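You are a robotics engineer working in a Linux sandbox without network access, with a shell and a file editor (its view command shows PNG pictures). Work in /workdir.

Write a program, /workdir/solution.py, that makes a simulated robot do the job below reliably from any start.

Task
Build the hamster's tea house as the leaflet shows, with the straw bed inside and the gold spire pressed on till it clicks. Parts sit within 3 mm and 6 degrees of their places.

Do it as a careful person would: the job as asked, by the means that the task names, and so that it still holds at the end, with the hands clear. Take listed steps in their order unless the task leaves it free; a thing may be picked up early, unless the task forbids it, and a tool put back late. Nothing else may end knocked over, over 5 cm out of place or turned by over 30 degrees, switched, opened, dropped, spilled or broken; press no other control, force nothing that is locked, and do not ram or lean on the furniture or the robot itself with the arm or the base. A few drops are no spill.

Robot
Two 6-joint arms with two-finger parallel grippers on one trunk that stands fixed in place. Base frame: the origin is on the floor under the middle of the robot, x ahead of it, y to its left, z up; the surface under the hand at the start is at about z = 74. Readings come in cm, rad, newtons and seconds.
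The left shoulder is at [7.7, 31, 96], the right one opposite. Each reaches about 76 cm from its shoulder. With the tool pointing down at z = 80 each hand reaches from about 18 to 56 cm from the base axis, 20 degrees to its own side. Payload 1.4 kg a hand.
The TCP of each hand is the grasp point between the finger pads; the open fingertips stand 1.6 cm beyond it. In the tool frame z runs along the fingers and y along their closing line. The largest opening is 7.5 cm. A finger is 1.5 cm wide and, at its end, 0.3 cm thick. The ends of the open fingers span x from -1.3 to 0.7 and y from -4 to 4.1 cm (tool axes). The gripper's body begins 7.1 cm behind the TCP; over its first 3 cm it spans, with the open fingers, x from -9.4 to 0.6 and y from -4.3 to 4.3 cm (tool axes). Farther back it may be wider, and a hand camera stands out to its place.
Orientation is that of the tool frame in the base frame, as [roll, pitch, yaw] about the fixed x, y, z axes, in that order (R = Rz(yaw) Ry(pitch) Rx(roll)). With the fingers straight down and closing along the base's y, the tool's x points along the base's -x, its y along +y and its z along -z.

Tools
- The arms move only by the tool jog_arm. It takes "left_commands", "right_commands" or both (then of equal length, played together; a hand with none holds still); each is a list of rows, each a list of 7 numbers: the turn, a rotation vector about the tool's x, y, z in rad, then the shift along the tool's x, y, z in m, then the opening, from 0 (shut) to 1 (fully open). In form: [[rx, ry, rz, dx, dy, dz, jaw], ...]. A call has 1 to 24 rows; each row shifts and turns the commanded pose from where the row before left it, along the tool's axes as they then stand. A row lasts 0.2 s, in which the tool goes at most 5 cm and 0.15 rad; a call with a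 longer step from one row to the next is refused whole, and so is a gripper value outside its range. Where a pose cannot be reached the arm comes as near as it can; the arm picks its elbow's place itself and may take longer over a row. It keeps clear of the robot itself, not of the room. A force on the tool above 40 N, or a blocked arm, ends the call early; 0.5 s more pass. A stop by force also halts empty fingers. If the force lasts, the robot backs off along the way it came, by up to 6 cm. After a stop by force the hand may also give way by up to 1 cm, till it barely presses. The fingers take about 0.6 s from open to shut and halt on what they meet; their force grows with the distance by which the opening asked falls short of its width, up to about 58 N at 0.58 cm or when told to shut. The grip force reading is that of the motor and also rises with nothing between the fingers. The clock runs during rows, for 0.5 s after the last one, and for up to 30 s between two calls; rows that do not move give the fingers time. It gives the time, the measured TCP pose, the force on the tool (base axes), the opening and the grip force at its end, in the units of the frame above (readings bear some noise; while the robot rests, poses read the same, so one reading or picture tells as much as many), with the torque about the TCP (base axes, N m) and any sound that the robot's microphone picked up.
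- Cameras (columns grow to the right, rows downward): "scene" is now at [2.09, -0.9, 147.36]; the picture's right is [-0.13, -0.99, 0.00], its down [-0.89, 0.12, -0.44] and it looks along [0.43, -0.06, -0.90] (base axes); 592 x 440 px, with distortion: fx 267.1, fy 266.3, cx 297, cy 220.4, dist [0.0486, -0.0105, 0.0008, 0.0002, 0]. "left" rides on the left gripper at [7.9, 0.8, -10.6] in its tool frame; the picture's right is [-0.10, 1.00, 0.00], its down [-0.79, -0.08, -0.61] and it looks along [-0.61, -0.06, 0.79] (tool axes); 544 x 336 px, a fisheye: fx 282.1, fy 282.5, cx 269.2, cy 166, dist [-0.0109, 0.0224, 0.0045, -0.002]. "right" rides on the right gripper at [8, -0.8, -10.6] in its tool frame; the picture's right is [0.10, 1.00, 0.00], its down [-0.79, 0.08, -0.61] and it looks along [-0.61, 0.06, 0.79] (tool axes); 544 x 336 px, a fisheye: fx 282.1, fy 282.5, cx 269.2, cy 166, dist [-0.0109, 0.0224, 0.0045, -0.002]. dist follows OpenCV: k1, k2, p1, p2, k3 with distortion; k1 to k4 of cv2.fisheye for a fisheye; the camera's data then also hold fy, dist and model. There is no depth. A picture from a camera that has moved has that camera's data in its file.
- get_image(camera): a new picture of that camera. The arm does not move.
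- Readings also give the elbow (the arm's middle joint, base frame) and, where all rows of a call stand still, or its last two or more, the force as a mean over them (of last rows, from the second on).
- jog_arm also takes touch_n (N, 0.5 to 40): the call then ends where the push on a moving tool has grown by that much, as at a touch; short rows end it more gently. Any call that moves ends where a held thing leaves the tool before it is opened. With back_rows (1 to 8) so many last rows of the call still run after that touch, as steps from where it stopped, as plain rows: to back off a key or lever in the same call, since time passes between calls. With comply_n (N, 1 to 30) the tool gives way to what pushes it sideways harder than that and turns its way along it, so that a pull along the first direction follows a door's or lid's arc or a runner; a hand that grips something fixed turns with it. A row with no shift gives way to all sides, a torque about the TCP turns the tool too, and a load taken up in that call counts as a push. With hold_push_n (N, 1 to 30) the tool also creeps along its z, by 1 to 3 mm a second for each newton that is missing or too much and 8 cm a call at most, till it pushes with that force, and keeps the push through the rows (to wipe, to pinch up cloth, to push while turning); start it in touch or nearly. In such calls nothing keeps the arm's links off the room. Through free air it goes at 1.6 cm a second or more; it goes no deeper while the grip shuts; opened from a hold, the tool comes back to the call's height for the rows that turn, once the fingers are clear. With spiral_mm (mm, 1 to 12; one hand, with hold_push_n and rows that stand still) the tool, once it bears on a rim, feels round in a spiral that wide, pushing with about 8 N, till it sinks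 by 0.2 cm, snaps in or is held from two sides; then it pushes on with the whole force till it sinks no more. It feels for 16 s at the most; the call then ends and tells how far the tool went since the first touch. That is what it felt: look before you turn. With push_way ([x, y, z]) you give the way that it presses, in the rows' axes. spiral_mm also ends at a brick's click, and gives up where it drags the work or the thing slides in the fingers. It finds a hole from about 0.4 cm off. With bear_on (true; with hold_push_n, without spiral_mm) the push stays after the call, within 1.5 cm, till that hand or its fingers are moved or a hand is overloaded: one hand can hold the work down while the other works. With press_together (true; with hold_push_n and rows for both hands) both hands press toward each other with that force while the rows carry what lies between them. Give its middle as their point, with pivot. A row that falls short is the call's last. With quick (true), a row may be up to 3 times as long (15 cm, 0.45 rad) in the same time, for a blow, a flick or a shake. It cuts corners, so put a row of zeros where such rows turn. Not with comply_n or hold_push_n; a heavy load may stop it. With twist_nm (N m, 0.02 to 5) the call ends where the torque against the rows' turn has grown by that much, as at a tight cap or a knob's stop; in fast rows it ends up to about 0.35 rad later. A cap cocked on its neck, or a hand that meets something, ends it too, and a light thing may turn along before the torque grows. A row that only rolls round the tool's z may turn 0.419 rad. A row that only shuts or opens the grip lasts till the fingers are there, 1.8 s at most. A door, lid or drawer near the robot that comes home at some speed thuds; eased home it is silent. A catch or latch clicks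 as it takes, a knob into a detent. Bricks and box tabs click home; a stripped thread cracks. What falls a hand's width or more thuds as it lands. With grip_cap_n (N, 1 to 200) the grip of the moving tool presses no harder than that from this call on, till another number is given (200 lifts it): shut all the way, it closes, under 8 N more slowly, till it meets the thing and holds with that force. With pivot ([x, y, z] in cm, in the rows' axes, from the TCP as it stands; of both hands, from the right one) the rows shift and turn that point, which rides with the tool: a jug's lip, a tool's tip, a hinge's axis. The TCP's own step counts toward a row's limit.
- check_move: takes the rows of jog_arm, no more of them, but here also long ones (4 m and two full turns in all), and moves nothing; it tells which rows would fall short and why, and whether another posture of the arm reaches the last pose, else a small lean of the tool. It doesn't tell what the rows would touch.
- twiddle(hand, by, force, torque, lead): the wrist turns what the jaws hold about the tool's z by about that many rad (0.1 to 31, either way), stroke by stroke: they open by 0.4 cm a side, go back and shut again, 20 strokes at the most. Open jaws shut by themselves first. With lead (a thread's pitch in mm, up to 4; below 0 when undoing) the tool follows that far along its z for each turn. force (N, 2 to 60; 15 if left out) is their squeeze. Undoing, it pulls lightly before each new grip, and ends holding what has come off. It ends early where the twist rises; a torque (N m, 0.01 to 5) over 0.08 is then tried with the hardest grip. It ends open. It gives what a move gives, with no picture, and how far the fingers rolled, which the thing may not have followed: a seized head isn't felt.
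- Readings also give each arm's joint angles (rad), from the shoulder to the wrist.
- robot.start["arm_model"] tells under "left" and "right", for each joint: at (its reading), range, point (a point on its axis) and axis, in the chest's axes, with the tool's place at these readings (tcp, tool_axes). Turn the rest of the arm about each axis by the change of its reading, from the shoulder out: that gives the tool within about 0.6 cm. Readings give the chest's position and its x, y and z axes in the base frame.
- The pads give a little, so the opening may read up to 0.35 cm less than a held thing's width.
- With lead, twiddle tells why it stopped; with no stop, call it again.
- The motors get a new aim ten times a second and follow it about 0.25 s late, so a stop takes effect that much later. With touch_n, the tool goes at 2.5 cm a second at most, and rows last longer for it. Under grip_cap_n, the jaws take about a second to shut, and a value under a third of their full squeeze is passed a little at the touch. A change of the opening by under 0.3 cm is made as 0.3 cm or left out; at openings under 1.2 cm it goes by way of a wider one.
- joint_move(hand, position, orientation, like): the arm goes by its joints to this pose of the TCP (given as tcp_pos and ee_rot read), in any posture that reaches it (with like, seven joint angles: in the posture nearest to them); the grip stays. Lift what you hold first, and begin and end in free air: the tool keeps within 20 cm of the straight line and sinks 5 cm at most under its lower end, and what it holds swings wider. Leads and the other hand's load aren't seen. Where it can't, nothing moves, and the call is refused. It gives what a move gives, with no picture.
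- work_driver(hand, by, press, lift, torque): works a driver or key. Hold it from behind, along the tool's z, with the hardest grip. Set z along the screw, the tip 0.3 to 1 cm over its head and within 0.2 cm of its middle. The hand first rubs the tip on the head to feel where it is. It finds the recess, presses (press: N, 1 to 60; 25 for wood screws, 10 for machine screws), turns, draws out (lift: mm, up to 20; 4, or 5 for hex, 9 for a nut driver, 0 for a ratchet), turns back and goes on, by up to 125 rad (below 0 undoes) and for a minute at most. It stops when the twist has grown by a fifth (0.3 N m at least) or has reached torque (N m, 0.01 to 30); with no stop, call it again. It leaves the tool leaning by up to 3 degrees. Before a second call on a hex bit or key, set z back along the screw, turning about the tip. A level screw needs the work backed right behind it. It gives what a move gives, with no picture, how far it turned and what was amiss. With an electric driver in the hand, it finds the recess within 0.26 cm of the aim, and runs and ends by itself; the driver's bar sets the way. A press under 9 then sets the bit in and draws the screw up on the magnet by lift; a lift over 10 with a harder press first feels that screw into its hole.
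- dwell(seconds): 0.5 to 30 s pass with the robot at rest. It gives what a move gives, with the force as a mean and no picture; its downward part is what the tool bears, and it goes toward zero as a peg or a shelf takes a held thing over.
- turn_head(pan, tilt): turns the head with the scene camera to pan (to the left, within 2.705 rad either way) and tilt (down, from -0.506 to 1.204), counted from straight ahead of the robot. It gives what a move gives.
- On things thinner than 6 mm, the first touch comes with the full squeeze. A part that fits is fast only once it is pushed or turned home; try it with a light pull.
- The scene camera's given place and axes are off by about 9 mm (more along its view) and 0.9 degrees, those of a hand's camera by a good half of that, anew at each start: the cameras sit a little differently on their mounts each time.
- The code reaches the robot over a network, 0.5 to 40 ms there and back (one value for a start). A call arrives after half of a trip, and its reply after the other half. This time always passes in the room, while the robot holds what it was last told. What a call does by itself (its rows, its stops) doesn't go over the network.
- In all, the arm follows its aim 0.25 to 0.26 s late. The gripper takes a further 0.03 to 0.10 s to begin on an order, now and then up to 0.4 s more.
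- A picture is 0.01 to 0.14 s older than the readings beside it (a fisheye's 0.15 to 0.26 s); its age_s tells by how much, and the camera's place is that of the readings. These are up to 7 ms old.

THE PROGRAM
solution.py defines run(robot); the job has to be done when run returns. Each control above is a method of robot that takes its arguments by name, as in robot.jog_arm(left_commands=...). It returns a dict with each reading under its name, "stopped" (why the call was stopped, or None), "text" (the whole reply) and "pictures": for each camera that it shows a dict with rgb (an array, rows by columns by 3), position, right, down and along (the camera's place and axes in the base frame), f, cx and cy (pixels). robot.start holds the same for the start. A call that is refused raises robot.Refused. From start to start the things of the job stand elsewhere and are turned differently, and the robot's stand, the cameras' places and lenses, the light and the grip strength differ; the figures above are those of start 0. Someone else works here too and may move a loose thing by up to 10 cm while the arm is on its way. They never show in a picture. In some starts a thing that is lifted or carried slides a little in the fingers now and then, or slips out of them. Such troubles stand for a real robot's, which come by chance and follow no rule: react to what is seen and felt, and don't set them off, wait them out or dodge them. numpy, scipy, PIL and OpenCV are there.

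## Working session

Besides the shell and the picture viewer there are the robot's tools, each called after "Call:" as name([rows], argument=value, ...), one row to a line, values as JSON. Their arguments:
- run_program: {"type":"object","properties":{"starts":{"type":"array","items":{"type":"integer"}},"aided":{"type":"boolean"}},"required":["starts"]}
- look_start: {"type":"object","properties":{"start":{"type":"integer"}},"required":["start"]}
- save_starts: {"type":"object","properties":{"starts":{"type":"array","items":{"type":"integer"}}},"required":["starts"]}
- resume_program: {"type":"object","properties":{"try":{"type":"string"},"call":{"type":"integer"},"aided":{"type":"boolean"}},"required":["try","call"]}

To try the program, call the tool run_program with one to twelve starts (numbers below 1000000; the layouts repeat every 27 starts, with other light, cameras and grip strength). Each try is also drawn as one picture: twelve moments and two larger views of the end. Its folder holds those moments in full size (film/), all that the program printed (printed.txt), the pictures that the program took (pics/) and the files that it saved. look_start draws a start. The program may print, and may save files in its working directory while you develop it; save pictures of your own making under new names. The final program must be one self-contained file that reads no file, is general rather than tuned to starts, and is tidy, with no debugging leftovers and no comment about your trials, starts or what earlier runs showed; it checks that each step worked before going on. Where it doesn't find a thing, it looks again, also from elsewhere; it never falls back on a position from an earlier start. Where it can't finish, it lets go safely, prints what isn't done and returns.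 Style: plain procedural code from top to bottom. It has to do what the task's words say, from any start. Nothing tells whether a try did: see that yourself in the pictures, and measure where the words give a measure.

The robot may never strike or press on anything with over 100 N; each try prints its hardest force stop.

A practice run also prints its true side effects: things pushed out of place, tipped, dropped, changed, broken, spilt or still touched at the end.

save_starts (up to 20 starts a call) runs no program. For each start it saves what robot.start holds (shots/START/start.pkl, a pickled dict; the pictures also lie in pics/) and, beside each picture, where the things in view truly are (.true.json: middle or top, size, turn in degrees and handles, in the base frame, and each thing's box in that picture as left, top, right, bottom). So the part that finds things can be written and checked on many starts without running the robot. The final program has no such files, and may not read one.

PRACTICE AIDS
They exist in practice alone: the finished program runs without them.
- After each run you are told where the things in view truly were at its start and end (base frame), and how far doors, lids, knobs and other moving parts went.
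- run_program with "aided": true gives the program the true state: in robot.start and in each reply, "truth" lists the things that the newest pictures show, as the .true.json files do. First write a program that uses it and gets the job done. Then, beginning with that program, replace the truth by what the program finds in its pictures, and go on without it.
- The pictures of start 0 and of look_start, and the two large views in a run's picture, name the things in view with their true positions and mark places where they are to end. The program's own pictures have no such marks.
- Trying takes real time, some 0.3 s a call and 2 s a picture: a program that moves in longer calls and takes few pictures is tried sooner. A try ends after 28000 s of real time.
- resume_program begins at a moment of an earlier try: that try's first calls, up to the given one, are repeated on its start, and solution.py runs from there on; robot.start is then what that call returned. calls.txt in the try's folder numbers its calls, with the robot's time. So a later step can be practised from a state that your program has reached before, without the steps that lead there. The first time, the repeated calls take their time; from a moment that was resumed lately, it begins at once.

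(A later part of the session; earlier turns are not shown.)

Call:
run_program(starts=[270,271,272,273,274,275,276,277,278,279,280,281])

```text
start 270: the program ran to its end; ended at 1216 s after 923 calls; force stops 0; side effects: none; picture: runs/034_start270/film.png
truly, at the start (base frame, cm): straw bed block middle [24.9, 9.9, 76.3], turned -11.0 degrees; grooved corner post middle [49.1, 14.0, 80.3], turned -90.0 degrees; grooved corner post middle [49.1, 19.8, 80.3], turned -90.0 degrees; grooved corner post middle [49.1, 25.6, 80.3], turned -90.0 degrees; grooved corner post middle [49.1, 31.4, 80.3], turned -90.0 degrees; paper-paned wall middle [42.5, 26.0, 79.2], turned -90.0 degrees; round-window wall middle [29.1, 18.5, 79.2], turned -90.0 degrees; round-window wall middle [29.1, 29.5, 79.2], turned -90.0 degrees; doorway wall middle [36.5, 17.5, 79.2], turned -90.0 degrees; wide lower roof middle [43.5, -24.0, 77.1], turned -90.0 degrees; red upper storey middle [24.6, -42.0, 77.5], turned 163.0 degrees; pointed top roof middle [26.8, -19.9, 78.2], turned 111.0 degrees; veranda railing middle [34.8, -36.5, 77.5], turned -90.0 degrees; veranda railing middle [29.3, -36.5, 77.5], turned -90.0 degrees; gold roof spire middle [52.0, -37.3, 76.4], turned -98.0 degrees; tea house floor middle [37.3, -4.0, 76.4], turned -90.0 degrees
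truly, at the end (base frame, cm): straw bed block middle [38.9, -4.0, 77.5], turned -90.0 degrees; grooved corner post middle [43.0, -9.3, 80.5], turned 180.0 degrees; grooved corner post middle [34.6, -9.3, 80.5], turned 180.0 degrees; grooved corner post middle [43.0, 1.5, 80.5], turned -90.0 degrees; grooved corner post middle [34.6, 1.5, 80.5], turned -90.0 degrees; round-window wall middle [38.8, -9.3, 80.4], turned 180.0 degrees; round-window wall middle [38.8, 1.5, 80.4], turned -180.0 degrees; doorway wall middle [34.6, -3.9, 80.4], turned -90.0 degrees; wide lower roof middle [38.8, -3.9, 84.8], turned -90.0 degrees; red upper storey middle [38.8, -3.8, 86.4], turned 0.0 degrees; pointed top roof middle [38.8, -3.8, 89.9], turned -180.0 degrees; veranda railing middle [30.6, 1.1, 77.7], turned 90.0 degrees; veranda railing middle [30.6, -8.9, 77.7], turned -90.0 degrees; gold roof spire middle [38.8, -3.8, 93.2], turned -61.0 degrees
The tea house is built.

start 271: the program ran to its end; ended at 1279 s after 1001 calls; force stops 0; side effects: none; picture: runs/034_start271/film.png
truly, at the start (base frame, cm): straw bed block middle [28.7, 34.6, 76.3], turned 100.0 degrees; grooved corner post middle [54.1, 19.0, 80.3], turned -90.0 degrees; grooved corner post middle [54.1, 24.8, 80.3], turned -90.0 degrees; grooved corner post middle [54.1, 30.6, 80.3], turned -90.0 degrees; grooved corner post middle [54.1, 36.4, 80.3], turned -90.0 degrees; paper-paned wall middle [47.5, 31.0, 79.2], turned -90.0 degrees; round-window wall middle [34.1, 23.5, 79.2], turned -90.0 degrees; round-window wall middle [34.1, 34.5, 79.2], turned -90.0 degrees; doorway wall middle [41.5, 22.5, 79.2], turned -90.0 degrees; wide lower roof middle [48.5, -19.0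, 77.1], turned -90.0 degrees; red upper storey middle [47.3, -39.2, 77.1], turned 33.0 degrees; pointed top roof middle [32.3, -15.8, 78.2], turned -175.0 degrees; veranda railing middle [39.8, -31.5, 77.5], turned -90.0 degrees; veranda railing middle [34.3, -31.5, 77.5], turned -90.0 degrees; gold roof spire middle [29.8, -29.6, 76.4], turned 2.0 degrees; tea house floor middle [42.3, 1.0, 76.4], turned -90.0 degrees
truly, at the end (base frame, cm): straw bed block middle [43.7, 1.0, 77.5], turned 90.0 degrees; grooved corner post middle [48.0, -4.4, 80.5], turned -90.0 degrees; grooved corner post middle [39.6, -4.4, 80.5], turned -90.0 degrees; grooved corner post middle [48.0, 6.5, 80.5], turned -90.0 degrees; grooved corner post middle [39.6, 6.4, 80.5], turned -90.0 degrees; paper-paned wall middle [48.1, 1.0, 80.4], turned 90.0 degrees; round-window wall middle [43.9, -4.3, 80.4], turned 0.0 degrees; doorway wall middle [39.6, 1.0, 80.4], turned -90.0 degrees; wide lower roof middle [43.9, 1.1, 84.8], turned -90.0 degrees; red upper storey middle [43.9, 1.1, 86.4], turned 0.0 degrees; pointed top roof middle [43.9, 1.1, 89.9], turned -180.0 degrees; veranda railing middle [35.6, 6.1, 77.7], turned 90.0 degrees; veranda railing middle [35.6, -3.9, 77.7], turned 90.0 degrees; gold roof spire middle [43.9, 1.1, 93.2], turned 141.0 degrees
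The tea house is built.

start 272: the program ran to its end; ended at 1397 s after 1103 calls; force stops 0; side effects: none; picture: runs/034_start272/film.png
truly, at the start (base frame, cm): straw bed block middle [36.7, 12.5, 76.0], turned -103.0 degrees; grooved corner post middle [64.1, 24.0, 80.3], turned -90.0 degrees; grooved corner post middle [64.1, 29.8, 80.3], turned -90.0 degrees; grooved corner post middle [64.1, 35.6, 80.3], turned -90.0 degrees; grooved corner post middle [64.1, 41.4, 80.3], turned -90.0 degrees; paper-paned wall middle [57.5, 36.0, 79.2], turned -90.0 degrees; round-window wall middle [44.1, 28.5, 79.2], turned -90.0 degrees; round-window wall middle [44.1, 39.5, 79.2], turned -90.0 degrees; doorway wall middle [51.5, 27.5, 79.2], turned -90.0 degrees; wide lower roof middle [58.5, -14.0, 77.1], turned -90.0 degrees; red upper storey middle [57.5, -34.7, 76.9], turned -117.0 degrees; pointed top roof middle [40.7, -16.7, 78.2], turned 86.0 degrees; veranda railing middle [49.8, -26.5, 77.5], turned -90.0 degrees; veranda railing middle [44.3, -26.5, 77.5], turned -90.0 degrees; gold roof spire middle [40.7, -1.1, 76.4], turned -2.0 degrees
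truly, at the end (base frame, cm): straw bed block middle [53.7, 6.0, 77.5], turned 90.0 degrees; grooved corner post middle [58.0, 0.6, 80.5], turned -90.0 degrees; grooved corner post middle [49.6, 0.6, 80.5], turned -90.0 degrees; grooved corner post middle [58.0, 11.4, 80.5], turned -90.0 degrees; grooved corner post middle [49.6, 11.4, 80.5], turned -90.0 degrees; paper-paned wall middle [58.0, 6.0, 80.4], turned -90.0 degrees; round-window wall middle [53.7, 0.6, 80.4], turned 0.0 degrees; round-window wall middle [53.7, 11.5, 80.4], turned 180.0 degrees; doorway wall middle [49.6, 6.1, 80.4], turned -90.0 degrees; wide lower roof middle [53.7, 6.0, 84.8], turned -90.0 degrees; red upper storey middle [53.7, 5.9, 86.4], turned -90.0 degrees; pointed top roof middle [53.7, 6.0, 89.9], turned 90.0 degrees; veranda railing middle [45.6, 11.0, 77.7], turned -90.0 degrees; veranda railing middle [45.6, 1.0, 77.7], turned -90.0 degrees; gold roof spire middle [53.7, 6.0, 93.2], turned 131.0 degrees
The tea house is built.

start 273: the program ran to its end; ended at 1442 s after 945 calls; force stops 0; side effects: none; picture: runs/034_start273/film.png
truly, at the start (base frame, cm): straw bed block middle [31.1, 2.4, 75.8], turned -162.0 degrees; grooved corner post middle [59.1, 19.0, 80.3], turned -90.0 degrees; grooved corner post middle [59.1, 24.8, 80.3], turned -90.0 degrees; grooved corner post middle [59.1, 30.6, 80.3], turned -90.0 degrees; grooved corner post middle [59.1, 36.4, 80.3], turned -90.0 degrees; paper-paned wall middle [52.5, 31.0, 79.2], turned -90.0 degrees; round-window wall middle [39.1, 23.5, 79.2], turned -90.0 degrees; round-window wall middle [39.1, 34.5, 79.2], turned -90.0 degrees; doorway wall middle [46.5, 22.5, 79.2],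 turned -90.0 degrees; wide lower roof middle [53.5, -19.0, 77.1], turned -90.0 degrees; red upper storey middle [42.4, -40.0, 76.9], turned -73.0 degrees; pointed top roof middle [35.2, -17.4, 78.2], turned -180.0 degrees; veranda railing middle [44.8, -31.5, 77.5], turned -90.0 degrees; veranda railing middle [39.3, -31.5, 77.5], turned -90.0 degrees; gold roof spire middle [49.8, -31.5, 76.4], turned -72.0 degrees; tea house floor middle [47.3, 1.0, 76.4], turned -90.0 degrees
truly, at the end (base frame, cm): straw bed block middle [48.7, 1.0, 77.5], turned 90.0 degrees; grooved corner post middle [53.0, -4.4, 80.5], turned -89.0 degrees; grooved corner post middle [44.6, -4.4, 80.5], turned -90.0 degrees; grooved corner post middle [53.0, 6.5, 80.5], turned -90.0 degrees; grooved corner post middle [44.6, 6.4, 80.5], turned -90.0 degrees; paper-paned wall middle [52.5, 31.0, 79.2], turned -90.0 degrees; round-window wall middle [48.7, -4.4, 80.4], turned -1.0 degrees; round-window wall middle [41.8, 35.3, 79.2], turned -92.0 degrees; doorway wall middle [46.5, 22.5, 79.2], turned -90.0 degrees; wide lower roof middle [53.5, -19.0, 77.1], turned -90.0 degrees; red upper storey middle [42.4, -40.0, 76.9], turned -74.0 degrees; pointed top roof middle [35.2, -17.4, 78.2], turned -180.0 degrees; veranda railing middle [44.8, -31.5, 77.5], turned -90.0 degrees; veranda railing middle [39.3, -31.5, 77.5], turned -90.0 degrees; gold roof spire middle [49.8, -31.5, 76.4], turned -72.0 degrees
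Stopped: the wall is nowhere to be seen. Not in place: wall, wall, wall, railing, railing, wide roof, storey, pointed roof, spire.

start 274: the program ran to its end; ended at 1499 s after 1093 calls; force stops 0; side effects: none; picture: runs/034_start274/film.png
truly, at the start (base frame, cm): straw bed block middle [26.5, 7.8, 75.9], turned -4.0 degrees; grooved corner post middle [54.1, 29.0, 80.3], turned -90.0 degrees; grooved corner post middle [54.1, 34.8, 80.3], turned -90.0 degrees; grooved corner post middle [54.1, 40.6, 80.3], turned -90.0 degrees; grooved corner post middle [54.1, 46.4, 80.3], turned -90.0 degrees; paper-paned wall middle [47.5, 41.0, 79.2], turned -90.0 degrees; round-window wall middle [34.1, 33.5, 79.2], turned -90.0 degrees; round-window wall middle [34.1, 44.5, 79.2], turned -90.0 degrees; doorway wall middle [41.5, 32.5, 79.2], turned -90.0 degrees; wide lower roof middle [48.5, -9.0, 77.1], turned -90.0 degrees; red upper storey middle [45.8, -23.7, 77.5], turned 29.0 degrees; pointed top roof middle [32.2, -10.4, 78.2], turned 106.0 degrees; veranda railing middle [39.8, -21.5, 77.5], turned -90.0 degrees; veranda railing middle [34.3, -21.5, 77.5], turned -90.0 degrees; gold roof spire middle [52.7, -29.2, 74.6], turned 98.0 degrees; tea house floor middle [42.3, 11.0, 76.4], turned -90.0 degrees
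truly, at the end (base frame, cm): straw bed block middle [43.7, 11.1, 77.5], turned 90.0 degrees; grooved corner post middle [48.0, 5.6, 80.5], turned -90.0 degrees; grooved corner post middle [39.6, 5.6, 80.5], turned -89.0 degrees; grooved corner post middle [48.0, 16.4, 80.5], turned -90.0 degrees; grooved corner post middle [39.6, 16.4, 80.5], turned -90.0 degrees; paper-paned wall middle [48.0, 10.9, 80.4], turned 90.0 degrees; round-window wall middle [43.8, 5.6, 80.4], turned 180.0 degrees; doorway wall middle [39.6, 10.9, 80.4], turned 90.0 degrees; wide lower roof middle [43.8, 10.9, 84.8], turned -90.0 degrees; red upper storey middle [43.9, 10.9, 86.4], turned 90.0 degrees; pointed top roof middle [43.9, 11.0, 89.9], turned 180.0 degrees; veranda railing middle [35.6, 16.1, 77.7], turned 90.0 degrees; veranda railing middle [35.7, 6.1, 77.7], turned -90.0 degrees; gold roof spire middle [43.9, 11.0, 93.2], turned 162.0 degrees; tea house floor middle [42.3, 11.0, 76.4], turned -90.0 degrees; tea house kit board middle [42.3, 11.0, 75.4], turned -90.0 degrees
The tea house is built.

start 275: the program ran to its end; ended at 1239 s after 971 calls; force stops 0; side effects: none; picture: runs/034_start275/film.png
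truly, at the start (base frame, cm): straw bed block middle [27.4, 20.8, 76.3], turned -70.0 degrees; grooved corner post middle [54.1, 24.0, 80.3], turned -90.0 degrees; grooved corner post middle [54.1, 29.8, 80.3], turned -90.0 degrees; grooved corner post middle [54.1, 35.6, 80.3], turned -90.0 degrees; grooved corner post middle [54.1, 41.4, 80.3], turned -90.0 degrees; paper-paned wall middle [47.5, 36.0, 79.2], turned -90.0 degrees; round-window wall middle [34.1, 28.5, 79.2], turned -90.0 degrees; round-window wall middle [34.1, 39.5, 79.2], turned -90.0 degrees; doorway wall middle [41.5, 27.5, 79.2], turned -90.0 degrees; wide lower roof middle [48.5, -14.0, 77.1], turned -90.0 degrees; red upper storey middle [46.2, -31.8, 77.5], turned 0.0 degrees; pointed top roof middle [27.9, -11.7, 78.2], turned -103.0 degrees; veranda railing middle [39.8, -26.5, 77.5], turned -90.0 degrees; veranda railing middle [34.3, -26.5, 77.5], turned -90.0 degrees; gold roof spire middle [32.7, -36.0, 74.7], turned -80.0 degrees; tea house floor middle [42.3, 6.0, 76.4], turned -90.0 degrees
truly, at the end (base frame, cm): straw bed block middle [43.8, 6.0, 77.5], turned -90.0 degrees; grooved corner post middle [48.0, 0.7, 80.5], turned -90.0 degrees; grooved corner post middle [39.6, 0.6, 80.5], turned -91.0 degrees; grooved corner post middle [48.0, 11.5, 80.5], turned -90.0 degrees; grooved corner post middle [39.6, 11.4, 80.5], turned -90.0 degrees; paper-paned wall middle [48.1, 6.0, 80.4], turned 90.0 degrees; round-window wall middle [43.9, 0.6, 80.4], turned -180.0 degrees; doorway wall middle [39.7, 6.0, 80.4], turned -90.0 degrees; wide lower roof middle [43.9, 6.1, 84.8], turned -90.0 degrees; red upper storey middle [43.9, 6.1, 86.4], turned 90.0 degrees; pointed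 top roof middle [43.9, 6.1, 89.9], turned -90.0 degrees; veranda railing middle [35.6, 11.1, 77.7], turned -90.0 degrees; veranda railing middle [35.6, 1.1, 77.7], turned -90.0 degrees; gold roof spire middle [43.9, 6.1, 93.2], turned 13.0 degrees
The tea house is built.

start 276: the program ran to its end; ended at 256 s after 156 calls; force stops 0; side effects: none; picture: runs/034_start276/film.png
truly, at the start (base frame, cm): straw bed block middle [21.8, 23.3, 76.1], turned 127.0 degrees; grooved corner post middle [49.1, 9.0, 80.3], turned -90.0 degrees; grooved corner post middle [49.1, 14.8, 80.3], turned -90.0 degrees; grooved corner post middle [49.1, 20.6, 80.3], turned -90.0 degrees; grooved corner post middle [49.1, 26.4, 80.3], turned -90.0 degrees; paper-paned wall middle [42.5, 21.0, 79.2], turned -90.0 degrees; round-window wall middle [29.1, 13.5, 79.2], turned -90.0 degrees; round-window wall middle [29.1, 24.5, 79.2], turned -90.0 degrees; doorway wall middle [36.5, 12.5, 79.2], turned -90.0 degrees; wide lower roof middle [43.5, -29.0, 77.1], turned -90.0 degrees; red upper storey middle [43.1, -45.0, 77.5], turned -48.0 degrees; pointed top roof middle [26.5, -22.9, 78.2], turned 10.0 degrees; veranda railing middle [34.8, -41.5, 77.5], turned -90.0 degrees; veranda railing middle [29.3, -41.5, 77.5], turned -90.0 degrees; gold roof spire middle [53.8, -33.6, 74.6], turned -144.0 degrees; tea house floor middle [37.3, -9.0, 76.4], turned -90.0 degrees
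truly, at the end (base frame, cm): straw bed block middle [21.8, 25.7, 76.1], turned 156.0 degrees; grooved corner post middle [49.1, 9.0, 80.3], turned -90.0 degrees; grooved corner post middle [49.1, 14.8, 80.3], turned -90.0 degrees; grooved corner post middle [49.1, 20.6, 80.3], turned -90.0 degrees; grooved corner post middle [49.1, 26.4, 80.3], turned -90.0 degrees; paper-paned wall middle [42.5, 21.0, 79.2], turned -90.0 degrees; round-window wall middle [29.1, 13.5, 79.2], turned -90.0 degrees; round-window wall middle [29.1, 24.5, 79.2], turned -90.0 degrees; doorway wall middle [36.5, 12.5, 79.2], turned -90.0 degrees; wide lower roof middle [43.5, -29.0, 77.1], turned -90.0 degrees; red upper storey middle [43.1, -45.0, 77.5], turned -48.0 degrees; pointed top roof middle [26.5, -22.9, 78.2], turned 10.0 degrees; veranda railing middle [34.8, -41.5, 77.5], turned -90.0 degrees; veranda railing middle [29.3, -41.5, 77.5], turned -90.0 degrees; gold roof spire middle [53.8, -33.6, 74.6], turned -144.0 degrees; tea house floor middle [37.3, -9.0, 76.4], turned -90.0 degrees
Stopped: there is no way to grip the bed. Not in place: bed, post, post, post, post, wall, wall, wall, wall, railing, railing, wide roof, storey, pointed roof, spire.

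start 277: the program ran to its end; ended at 1245 s after 947 calls; force stops 0; side effects: none; picture: runs/034_start277/film.png
truly, at the start (base frame, cm): straw bed block middle [34.5, 8.0, 76.3], turned -126.0 degrees; grooved corner post middle [59.1, 24.0, 80.3], turned -90.0 degrees; grooved corner post middle [59.1, 29.8, 80.3], turned -90.0 degrees; grooved corner post middle [59.1, 35.6, 80.3], turned -90.0 degrees; grooved corner post middle [59.1, 41.4, 80.3], turned -90.0 degrees; paper-paned wall middle [52.5, 36.0, 79.2], turned -90.0 degrees; round-window wall middle [39.1, 28.5, 79.2], turned -90.0 degrees; round-window wall middle [39.1, 39.5, 79.2], turned -90.0 degrees; doorway wall middle [46.5, 27.5, 79.2], turned -90.0 degrees; wide lower roof middle [59.7, -33.4, 76.6], turned -2.0 degrees; red upper storey middle [33.1, -30.3, 77.5], turned -155.0 degrees; pointed top roof middle [34.0, -10.8, 78.2], turned -78.0 degrees; veranda railing middle [44.8, -26.5, 77.5], turned -90.0 degrees; veranda railing middle [39.3, -26.5, 77.5], turned -90.0 degrees; gold roof spire middle [47.4, -31.6, 76.4], turned -23.0 degrees; tea house floor middle [47.3, 6.0, 76.4], turned -90.0 degrees
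truly, at the end (base frame, cm): straw bed block middle [48.9, 6.0, 77.5], turned -90.0 degrees; grooved corner post middle [53.0, 0.6, 80.5], turned -90.0 degrees; grooved corner post middle [44.6, 0.6, 80.5], turned -88.0 degrees; grooved corner post middle [53.0, 11.5, 80.5], turned -90.0 degrees; grooved corner post middle [44.6, 11.5, 80.5], turned -90.0 degrees; paper-paned wall middle [53.0, 6.0, 80.4], turned 90.0 degrees; round-window wall middle [48.8, 0.6, 80.4], turned 180.0 degrees; round-window wall middle [48.8, 11.4, 80.4], turned 180.0 degrees; doorway wall middle [44.6, 6.0, 80.4], turned -90.0 degrees; wide lower roof middle [48.8, 6.0, 84.8], turned 90.0 degrees; red upper storey middle [48.8, 6.0, 86.4], turned -90.0 degrees; pointed top roof middle [48.8, 6.0, 89.9], turned -89.0 degrees; veranda railing middle [40.6, 11.1, 77.7], turned -90.0 degrees; veranda railing middle [40.6, 1.1, 77.7], turned -90.0 degrees; gold roof spire middle [48.8, 6.0, 93.2], turned 95.0 degrees
The tea house is built.

start 278: the program ran to its end; ended at 1302 s after 967 calls; force stops 0; side effects: none; picture: runs/034_start278/film.png
truly, at the start (base frame, cm): straw bed block middle [46.8, 8.8, 76.3], turned 95.0 degrees; grooved corner post middle [54.1, 14.0, 80.3], turned -90.0 degrees; grooved corner post middle [54.1, 19.8, 80.3], turned -90.0 degrees; grooved corner post middle [54.1, 25.6, 80.3], turned -90.0 degrees; grooved corner post middle [54.1, 31.4, 80.3], turned -90.0 degrees; paper-paned wall middle [47.5, 26.0, 79.2], turned -90.0 degrees; round-window wall middle [34.1, 18.5, 79.2], turned -90.0 degrees; round-window wall middle [34.1, 29.5, 79.2], turned -90.0 degrees; doorway wall middle [41.5, 17.5, 79.2],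 turned -90.0 degrees; wide lower roof middle [48.5, -24.0, 77.1], turned -90.0 degrees; red upper storey middle [44.6, -46.7, 76.5], turned 104.0 degrees; pointed top roof middle [30.0, -21.5, 78.2], turned -170.0 degrees; veranda railing middle [39.8, -36.5, 77.5], turned -90.0 degrees; veranda railing middle [34.3, -36.5, 77.5], turned -90.0 degrees; gold roof spire middle [61.2, -40.0, 74.6], turned -153.0 degrees; tea house floor middle [42.3, -4.0, 76.4], turned -90.0 degrees
truly, at the end (base frame, cm): straw bed block middle [43.7, -3.9, 77.5], turned 90.0 degrees; grooved corner post middle [48.0, -9.4, 80.5], turned -90.0 degrees; grooved corner post middle [39.6, -9.4, 80.5], turned 180.0 degrees; grooved corner post middle [48.0, 1.4, 80.5], turned -90.0 degrees; grooved corner post middle [39.6, 1.4, 80.5], turned -90.0 degrees; round-window wall middle [43.7, -9.4, 80.4], turned 180.0 degrees; round-window wall middle [43.8, 1.4, 80.4], turned 0.0 degrees; doorway wall middle [39.6, -4.0, 80.4], turned -90.0 degrees; wide lower roof middle [43.8, -4.0, 84.8], turned -90.0 degrees; red upper storey middle [43.7, -4.0, 86.4], turned -91.0 degrees; pointed top roof middle [43.8, -4.1, 89.9], turned -91.0 degrees; veranda railing middle [35.6, 1.0, 77.7], turned 90.0 degrees; veranda railing middle [35.6, -8.9, 77.7], turned 90.0 degrees; gold roof spire middle [43.8, -4.1, 93.2], turned 55.0 degrees
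The tea house is built.

start 279: the program ran to its end; ended at 3613 s after 3369 calls; force stops 0; side effects: none; picture: runs/034_start279/film.png
truly, at the start (base frame, cm): straw bed block middle [33.9, 11.0, 76.3], turned 124.0 degrees; grooved corner post middle [59.1, 9.0, 80.3], turned -90.0 degrees; grooved corner post middle [59.1, 14.8, 80.3], turned -90.0 degrees; grooved corner post middle [59.1, 20.6, 80.3], turned -90.0 degrees; grooved corner post middle [59.1, 26.4, 80.3], turned -90.0 degrees; paper-paned wall middle [52.5, 21.0, 79.2], turned -90.0 degrees; round-window wall middle [39.1, 13.5, 79.2], turned -90.0 degrees; round-window wall middle [39.1, 24.5, 79.2], turned -90.0 degrees; doorway wall middle [46.5, 12.5, 79.2], turned -90.0 degrees; wide lower roof middle [57.9, -46.4, 76.8], turned 77.0 degrees; red upper storey middle [42.5, -50.4, 76.7], turned -82.0 degrees; pointed top roof middle [38.8, -25.5, 78.2], turned -90.0 degrees; veranda railing middle [44.8, -41.5, 77.5], turned -90.0 degrees; veranda railing middle [39.3, -41.5, 77.5], turned -90.0 degrees; gold roof spire middle [34.2, -18.8, 76.4], turned 11.0 degrees; tea house floor middle [47.3, -9.0, 76.4], turned -90.0 degrees
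truly, at the end (base frame, cm): straw bed block middle [48.8, -8.9, 77.5], turned 90.0 degrees; grooved corner post middle [58.2, -15.1, 77.2], turned -88.0 degrees; grooved corner post middle [44.7, -14.7, 80.6], turned 180.0 degrees; grooved corner post middle [53.1, -3.2, 80.6], turned -90.0 degrees; grooved corner post middle [44.7, -3.1, 80.6], turned -90.0 degrees; paper-paned wall middle [61.0, -8.5, 76.9], turned -53.0 degrees; round-window wall middle [49.5, -19.0, 76.6], turned 178.0 degrees; round-window wall middle [48.9, -3.2, 80.5], turned -1.0 degrees; doorway wall middle [44.7, -9.0, 80.8], turned -89.0 degrees; wide lower roof middle [57.1, -11.3, 79.1], turned 39.0 degrees; red upper storey middle [42.5, -50.7, 76.6], turned -87.0 degrees; pointed top roof middle [38.8, -25.5, 78.2], turned -90.0 degrees; veranda railing middle [40.7, -3.9, 77.7], turned 90.0 degrees; veranda railing middle [40.7, -14.0, 77.7], turned 90.0 degrees; gold roof spire middle [34.2, -18.5, 76.4], turned 91.0 degrees
Stopped: the wide roof does not go in. Not in place: wide roof, storey, pointed roof, spire.

start 280: the program ran to its end; ended at 1683 s after 1269 calls; force stops 0; side effects: none; picture: runs/034_start280/film.png
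truly, at the start (base frame, cm): straw bed block middle [28.5, 16.5, 76.3], turned -63.0 degrees; grooved corner post middle [54.1, 24.0, 80.3], turned -90.0 degrees; grooved corner post middle [54.1, 29.8, 80.3], turned -90.0 degrees; grooved corner post middle [54.1, 35.6, 80.3], turned -90.0 degrees; grooved corner post middle [54.1, 41.4, 80.3], turned -90.0 degrees; paper-paned wall middle [47.5, 36.0, 79.2], turned -90.0 degrees; round-window wall middle [34.1, 28.5, 79.2], turned -90.0 degrees; round-window wall middle [34.1, 39.5, 79.2], turned -90.0 degrees; doorway wall middle [41.5, 27.5, 79.2], turned -90.0 degrees; wide lower roof middle [48.5, -14.0, 77.1], turned -90.0 degrees; red upper storey middle [47.2, -34.1, 77.2], turned -25.0 degrees; pointed top roof middle [33.8, -10.5, 78.2], turned -90.0 degrees; veranda railing middle [39.8, -26.5, 77.5], turned -90.0 degrees; veranda railing middle [34.3, -26.5, 77.5], turned -90.0 degrees; gold roof spire middle [26.1, -1.6, 74.7], turned -86.0 degrees; tea house floor middle [42.3, 6.0, 76.4], turned -90.0 degrees
truly, at the end (base frame, cm): straw bed block middle [43.8, 6.1, 77.5], turned -90.0 degrees; grooved corner post middle [48.0, 0.6, 80.5], turned -90.0 degrees; grooved corner post middle [39.6, 0.6, 80.5], turned -90.0 degrees; grooved corner post middle [48.0, 11.4, 80.5], turned -90.0 degrees; grooved corner post middle [39.6, 11.4, 80.5], turned -90.0 degrees; paper-paned wall middle [48.0, 6.0, 80.4], turned 90.0 degrees; round-window wall middle [43.8, 0.6, 80.4], turned 0.0 degrees; round-window wall middle [43.8, 11.4, 80.4], turned 180.0 degrees; doorway wall middle [39.6, 6.0, 80.4], turned -90.0 degrees; wide lower roof middle [43.9, 6.0, 84.8], turned -90.0 degrees; red upper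 storey middle [43.9, 6.0, 86.4], turned 90.0 degrees; pointed top roof middle [43.9, 6.0, 89.9], turned 0.0 degrees; veranda railing middle [35.6, 11.0, 77.7], turned -90.0 degrees; veranda railing middle [35.6, 1.0, 77.7], turned -90.0 degrees; gold roof spire middle [43.9, 6.0, 93.2], turned -149.0 degrees
The tea house is built.

start 281: the program ran to its end; ended at 1432 s after 1043 calls; force stops 0; side effects: none; picture: runs/034_start281/film.png
truly, at the start (base frame, cm): straw bed block middle [53.2, 34.6, 76.3], turned 5.0 degrees; grooved corner post middle [59.1, 14.0, 80.3], turned -90.0 degrees; grooved corner post middle [59.1, 19.8, 80.3], turned -90.0 degrees; grooved corner post middle [59.1, 25.6, 80.3], turned -90.0 degrees; grooved corner post middle [59.1, 31.4, 80.3], turned -90.0 degrees; paper-paned wall middle [52.5, 26.0, 79.2], turned -90.0 degrees; round-window wall middle [39.1, 18.5, 79.2], turned -90.0 degrees; round-window wall middle [39.1, 29.5, 79.2], turned -90.0 degrees; doorway wall middle [46.5, 17.5, 79.2], turned -90.0 degrees; wide lower roof middle [53.5, -24.0, 77.1], turned -90.0 degrees; red upper storey middle [59.5, -45.5, 76.7], turned 106.0 degrees; pointed top roof middle [38.8, -20.5, 78.2], turned -90.0 degrees; veranda railing middle [44.8, -36.5, 77.5], turned -90.0 degrees; veranda railing middle [39.3, -36.5, 77.5], turned -90.0 degrees; gold roof spire middle [33.3, -5.2, 76.4], turned 0.0 degrees; tea house floor middle [47.3, -4.0, 76.4], turned -90.0 degrees
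truly, at the end (base frame, cm): straw bed block middle [48.7, -3.9, 77.5], turned 90.0 degrees; grooved corner post middle [53.0, -9.3, 80.5], turned -90.0 degrees; grooved corner post middle [44.6, -9.3, 80.5], turned 180.0 degrees; grooved corner post middle [53.0, 1.5, 80.5], turned -90.0 degrees; grooved corner post middle [44.6, 1.5, 80.5], turned -90.0 degrees; round-window wall middle [48.9, -9.3, 80.4], turned 180.0 degrees; round-window wall middle [48.9, 1.5, 80.4], turned 0.0 degrees; doorway wall middle [44.6, -3.9, 80.4], turned -90.0 degrees; wide lower roof middle [48.9, -3.9, 84.8], turned -90.0 degrees; red upper storey middle [48.9, -3.9, 86.4], turned 90.0 degrees; pointed top roof middle [48.9, -3.9, 89.9], turned -90.0 degrees; veranda railing middle [40.6, 1.1, 77.7], turned 90.0 degrees; veranda railing middle [40.6, -8.9, 77.7], turned 90.0 degrees; gold roof spire middle [48.9, -3.9, 93.2], turned -171.0 degrees
The tea house is built.
```

View /workdir/runs/034_start273/film.png

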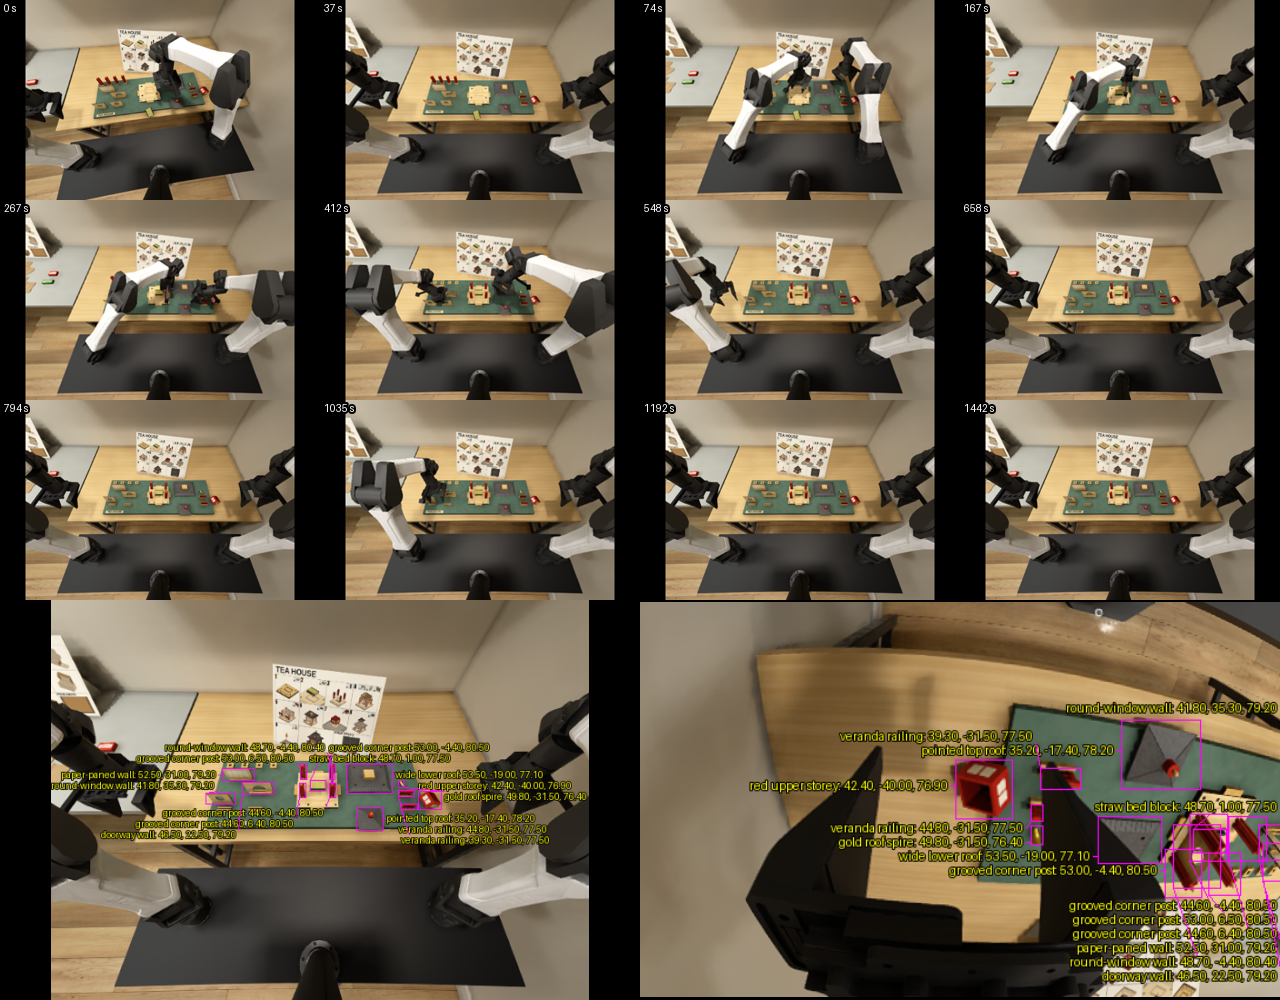

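View /workdir/runs/034_start276/film.png

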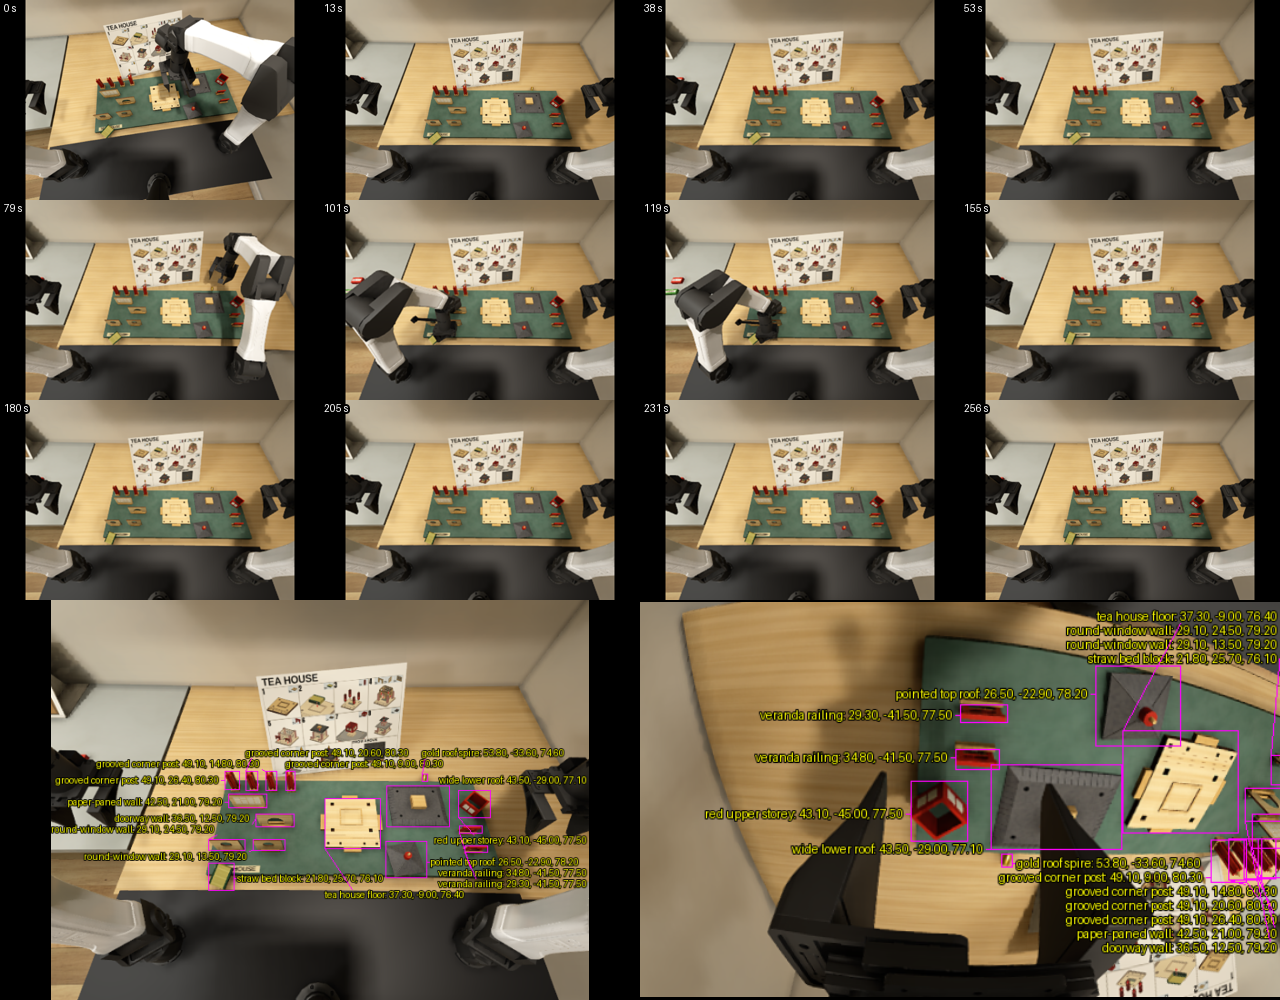

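View /workdir/runs/034_start279/film.png

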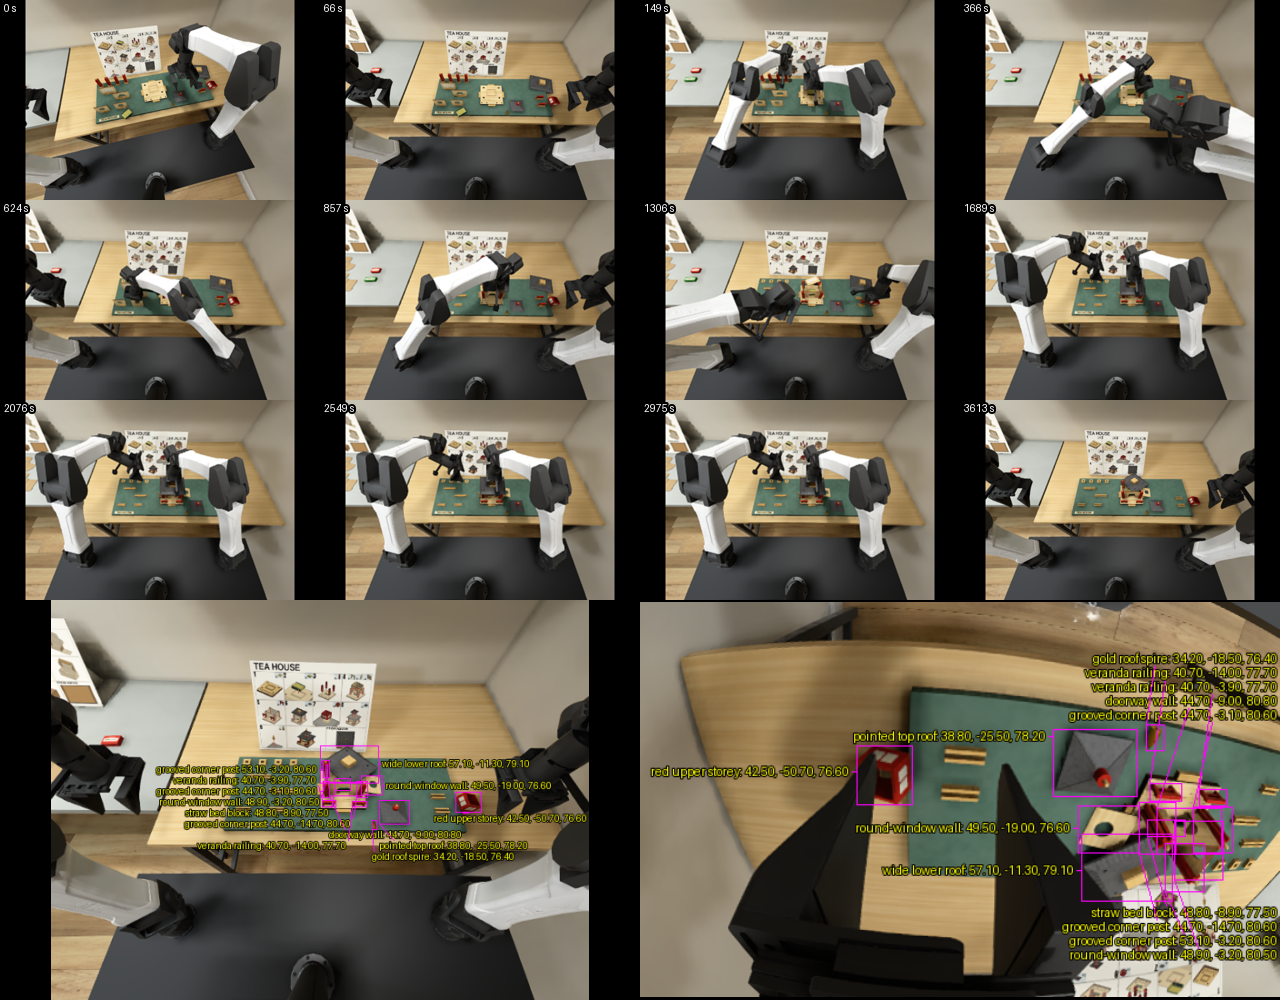

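```bash
cd /workdir && ls runs/034_start273 | head; for s in 273 276 279; do echo == $s; cat runs/034_start$s/printed.txt; done; head -30 runs/034_start276/calls.txt | cut -c1-200; ls runs/034_start276/pics | head; cat src/dev.py
```

```text
calls.txt
film
film.png
pics
printed.txt
solution.py
== 273
Stopped: the wall is nowhere to be seen. Not in place: wall, wall, wall, railing, railing, wide roof, storey, pointed roof, spire.
== 276
Stopped: there is no way to grip the bed. Not in place: bed, post, post, post, post, wall, wall, wall, wall, railing, railing, wide roof, storey, pointed roof, spire.
== 279
Stopped: the wide roof does not go in. Not in place: wide roof, storey, pointed roof, spire.
1 0.8 s joint_move
2 2.3 s jog_arm
3 4.1 s jog_arm
4 4.8 s joint_move
5 6.4 s jog_arm
6 10.1 s jog_arm
7 11.2 s turn_head
8 12.3 s dwell
9 12.3 s get_image
10 12.6 s get_image
11 17.5 s jog_arm
12 18.3 s joint_move
13 19.4 s jog_arm
14 19.5 s get_image
15 20.7 s jog_arm
16 20.7 s get_image
17 26.1 s jog_arm
18 30.0 s jog_arm
19 30.8 s joint_move
20 31.9 s jog_arm
21 32.0 s get_image
22 33.2 s jog_arm
23 33.2 s get_image
24 37.6 s jog_arm
25 37.7 s get_image
26 41.0 s get_image
27 45.2 s jog_arm
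28 46.0 s joint_move
29 47.5 s jog_arm
30 48.7 s jog_arm
000_left.json
000_left.png
000_right.json
000_right.png
000_scene.json
000_scene.png
011_scene.json
011_scene.png
012_scene.json
012_scene.png
# ---- development aids (never in the final file)
import time, pickle, io, base64, os, traceback
np.set_printoptions(precision=2, suppress=True, linewidth=200)
DEV = dict(n=0, rec=[], t=0, t0=time.time(), cpu0=time.process_time(), out=None, snaps=True, dir='.')
def log(*a):
    if DEV['out'] is None: DEV['out'] = open(os.path.join(DEV['dir'], 'log.txt'), 'w')
    DEV['out'].write('[%d] ' % DEV['n'] + ' '.join('%.2f' % x if isinstance(x, (float, np.floating)) else str(x) for x in a) + '\n'); DEV['out'].flush()
def _names():
    out = {}
    for k, v in globals().items():
        if k.isupper() and k not in ('S', 'DEV'):
                out[k] = v
                if 'model' in v: out[k + '.model'] = v['model']
            elif isinstance(v, list) and v and isinstance(v[0], dict):
                for i, w in enumerate(v): out['%s.%d' % (k, i)] = w
    return out
def dumps(x):
    ids = {id(v): k for k, v in _names().items()}
    class P(pickle.Pickler):
        def persistent_id(s, o): return ids.get(id(o))
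    b = io.BytesIO(); P(b).dump(x); return b.getvalue()
def loads(b):
    names = _names()
    class U(pickle.Unpickler):
        def persistent_load(s, k): return names[k]
    return U(io.BytesIO(b)).load()
def slim(r):
    r = {k: v for k, v in r.items() if k not in ('arm_model',)}
    r['pictures'] = {c: {k: v for k, v in p.items() if k != 'rgb'} for c, p in (r.get('pictures') or {}).items()}
    return r
def checkpoint(label):
    log('=====', label, 'robot t', DEV['t'], 'real', time.time() - DEV['t0'], 'cpu', time.process_time() - DEV['cpu0'])
    if DEV['snaps']:
        st = {k: v for k, v in S.items() if k not in ('robot', 'views')}; st['reply'] = slim(st['reply'])
        open(os.path.join(DEV['dir'], 'ck_%04d.pkl' % DEV['n']), 'wb').write(dumps(st))
        flush()
def flush():
    if DEV.get('looks'): pickle.dump(DEV['looks'], open(os.path.join(DEV['dir'], 'looks.pkl'), 'wb'))
    if DEV['rec']: pickle.dump(DEV['rec'], open(os.path.join(DEV['dir'], 'rec.pkl'), 'wb'))
class Recorder:
    def __init__(s, robot):
        s.r = robot; s.start = robot.start; s.Refused = robot.Refused
        DEV['rec'].append((DEV['n'], 'start', {}, slim(robot.start)))
    def __getattr__(s, name):
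        def call(**k):
            DEV['n'] += 1
            if time.time() - DEV['t0'] > DEV.get('limit', 3300): raise TimeoutError('dev limit')
            try: r = getattr(s.r, name)(**k)
            except s.Refused as e:
                DEV['rec'].append((DEV['n'], name, k, str(e))); log('REFUSED', name, e); raise
            DEV['rec'].append((DEV['n'], name, k, slim(r))); DEV['t'] = r.get('t', DEV['t'])
            if r.get('truth'): DEV['truth'] = r['truth']
            return r
        return call
def overlay(view, lines, job=0, sc=2):
    im = cv2.resize(np.clip(view['rgb'], 0, 255).astype('u1')[..., ::-1], None, fx=sc, fy=sc, interpolation=cv2.INTER_CUBIC)
    if lines is not None:
        for i in np.flatnonzero(lines['job'] == job) if 'job' in lines else range(len(lines['pixel'])):
            p = (lines['pixel'][i] + .5) * sc - .5
            c = (255, 255, 0) if 'met' not in lines else (0, 255, 0) if lines['met'][i] else (255, 0, 255) if lines['clear'][i] else (255, 100, 0)
            cv2.circle(im, (int(round(p[0] * 16)), int(round(p[1] * 16))), 14, c, -1, cv2.LINE_AA, 4)
    return im[::-1, ::-1].copy() if view['lens']['model'] == 'fisheye' else im
def snap(views, lines, label=''):
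    if DEV['snaps']:
        DEV.setdefault('looks', []).append((DEV['n'], [world(v) for v in views], [(t['kind']['name'] if 'kind' in t else '', *world(t), t['parent'] is not None) for t in sights()], dict(S['gain'])))
        for j, v in enumerate(views):
            cv2.imwrite(os.path.join(DEV['dir'], 'o_%04d_%s%d.jpg' % (DEV['n'], label, j)), overlay(v, lines, j), [1, 80])
def show(pose):
    return 't %s r %s' % (pose[1].round(2), np.degrees(rotv(pose[0])).round(1))
```

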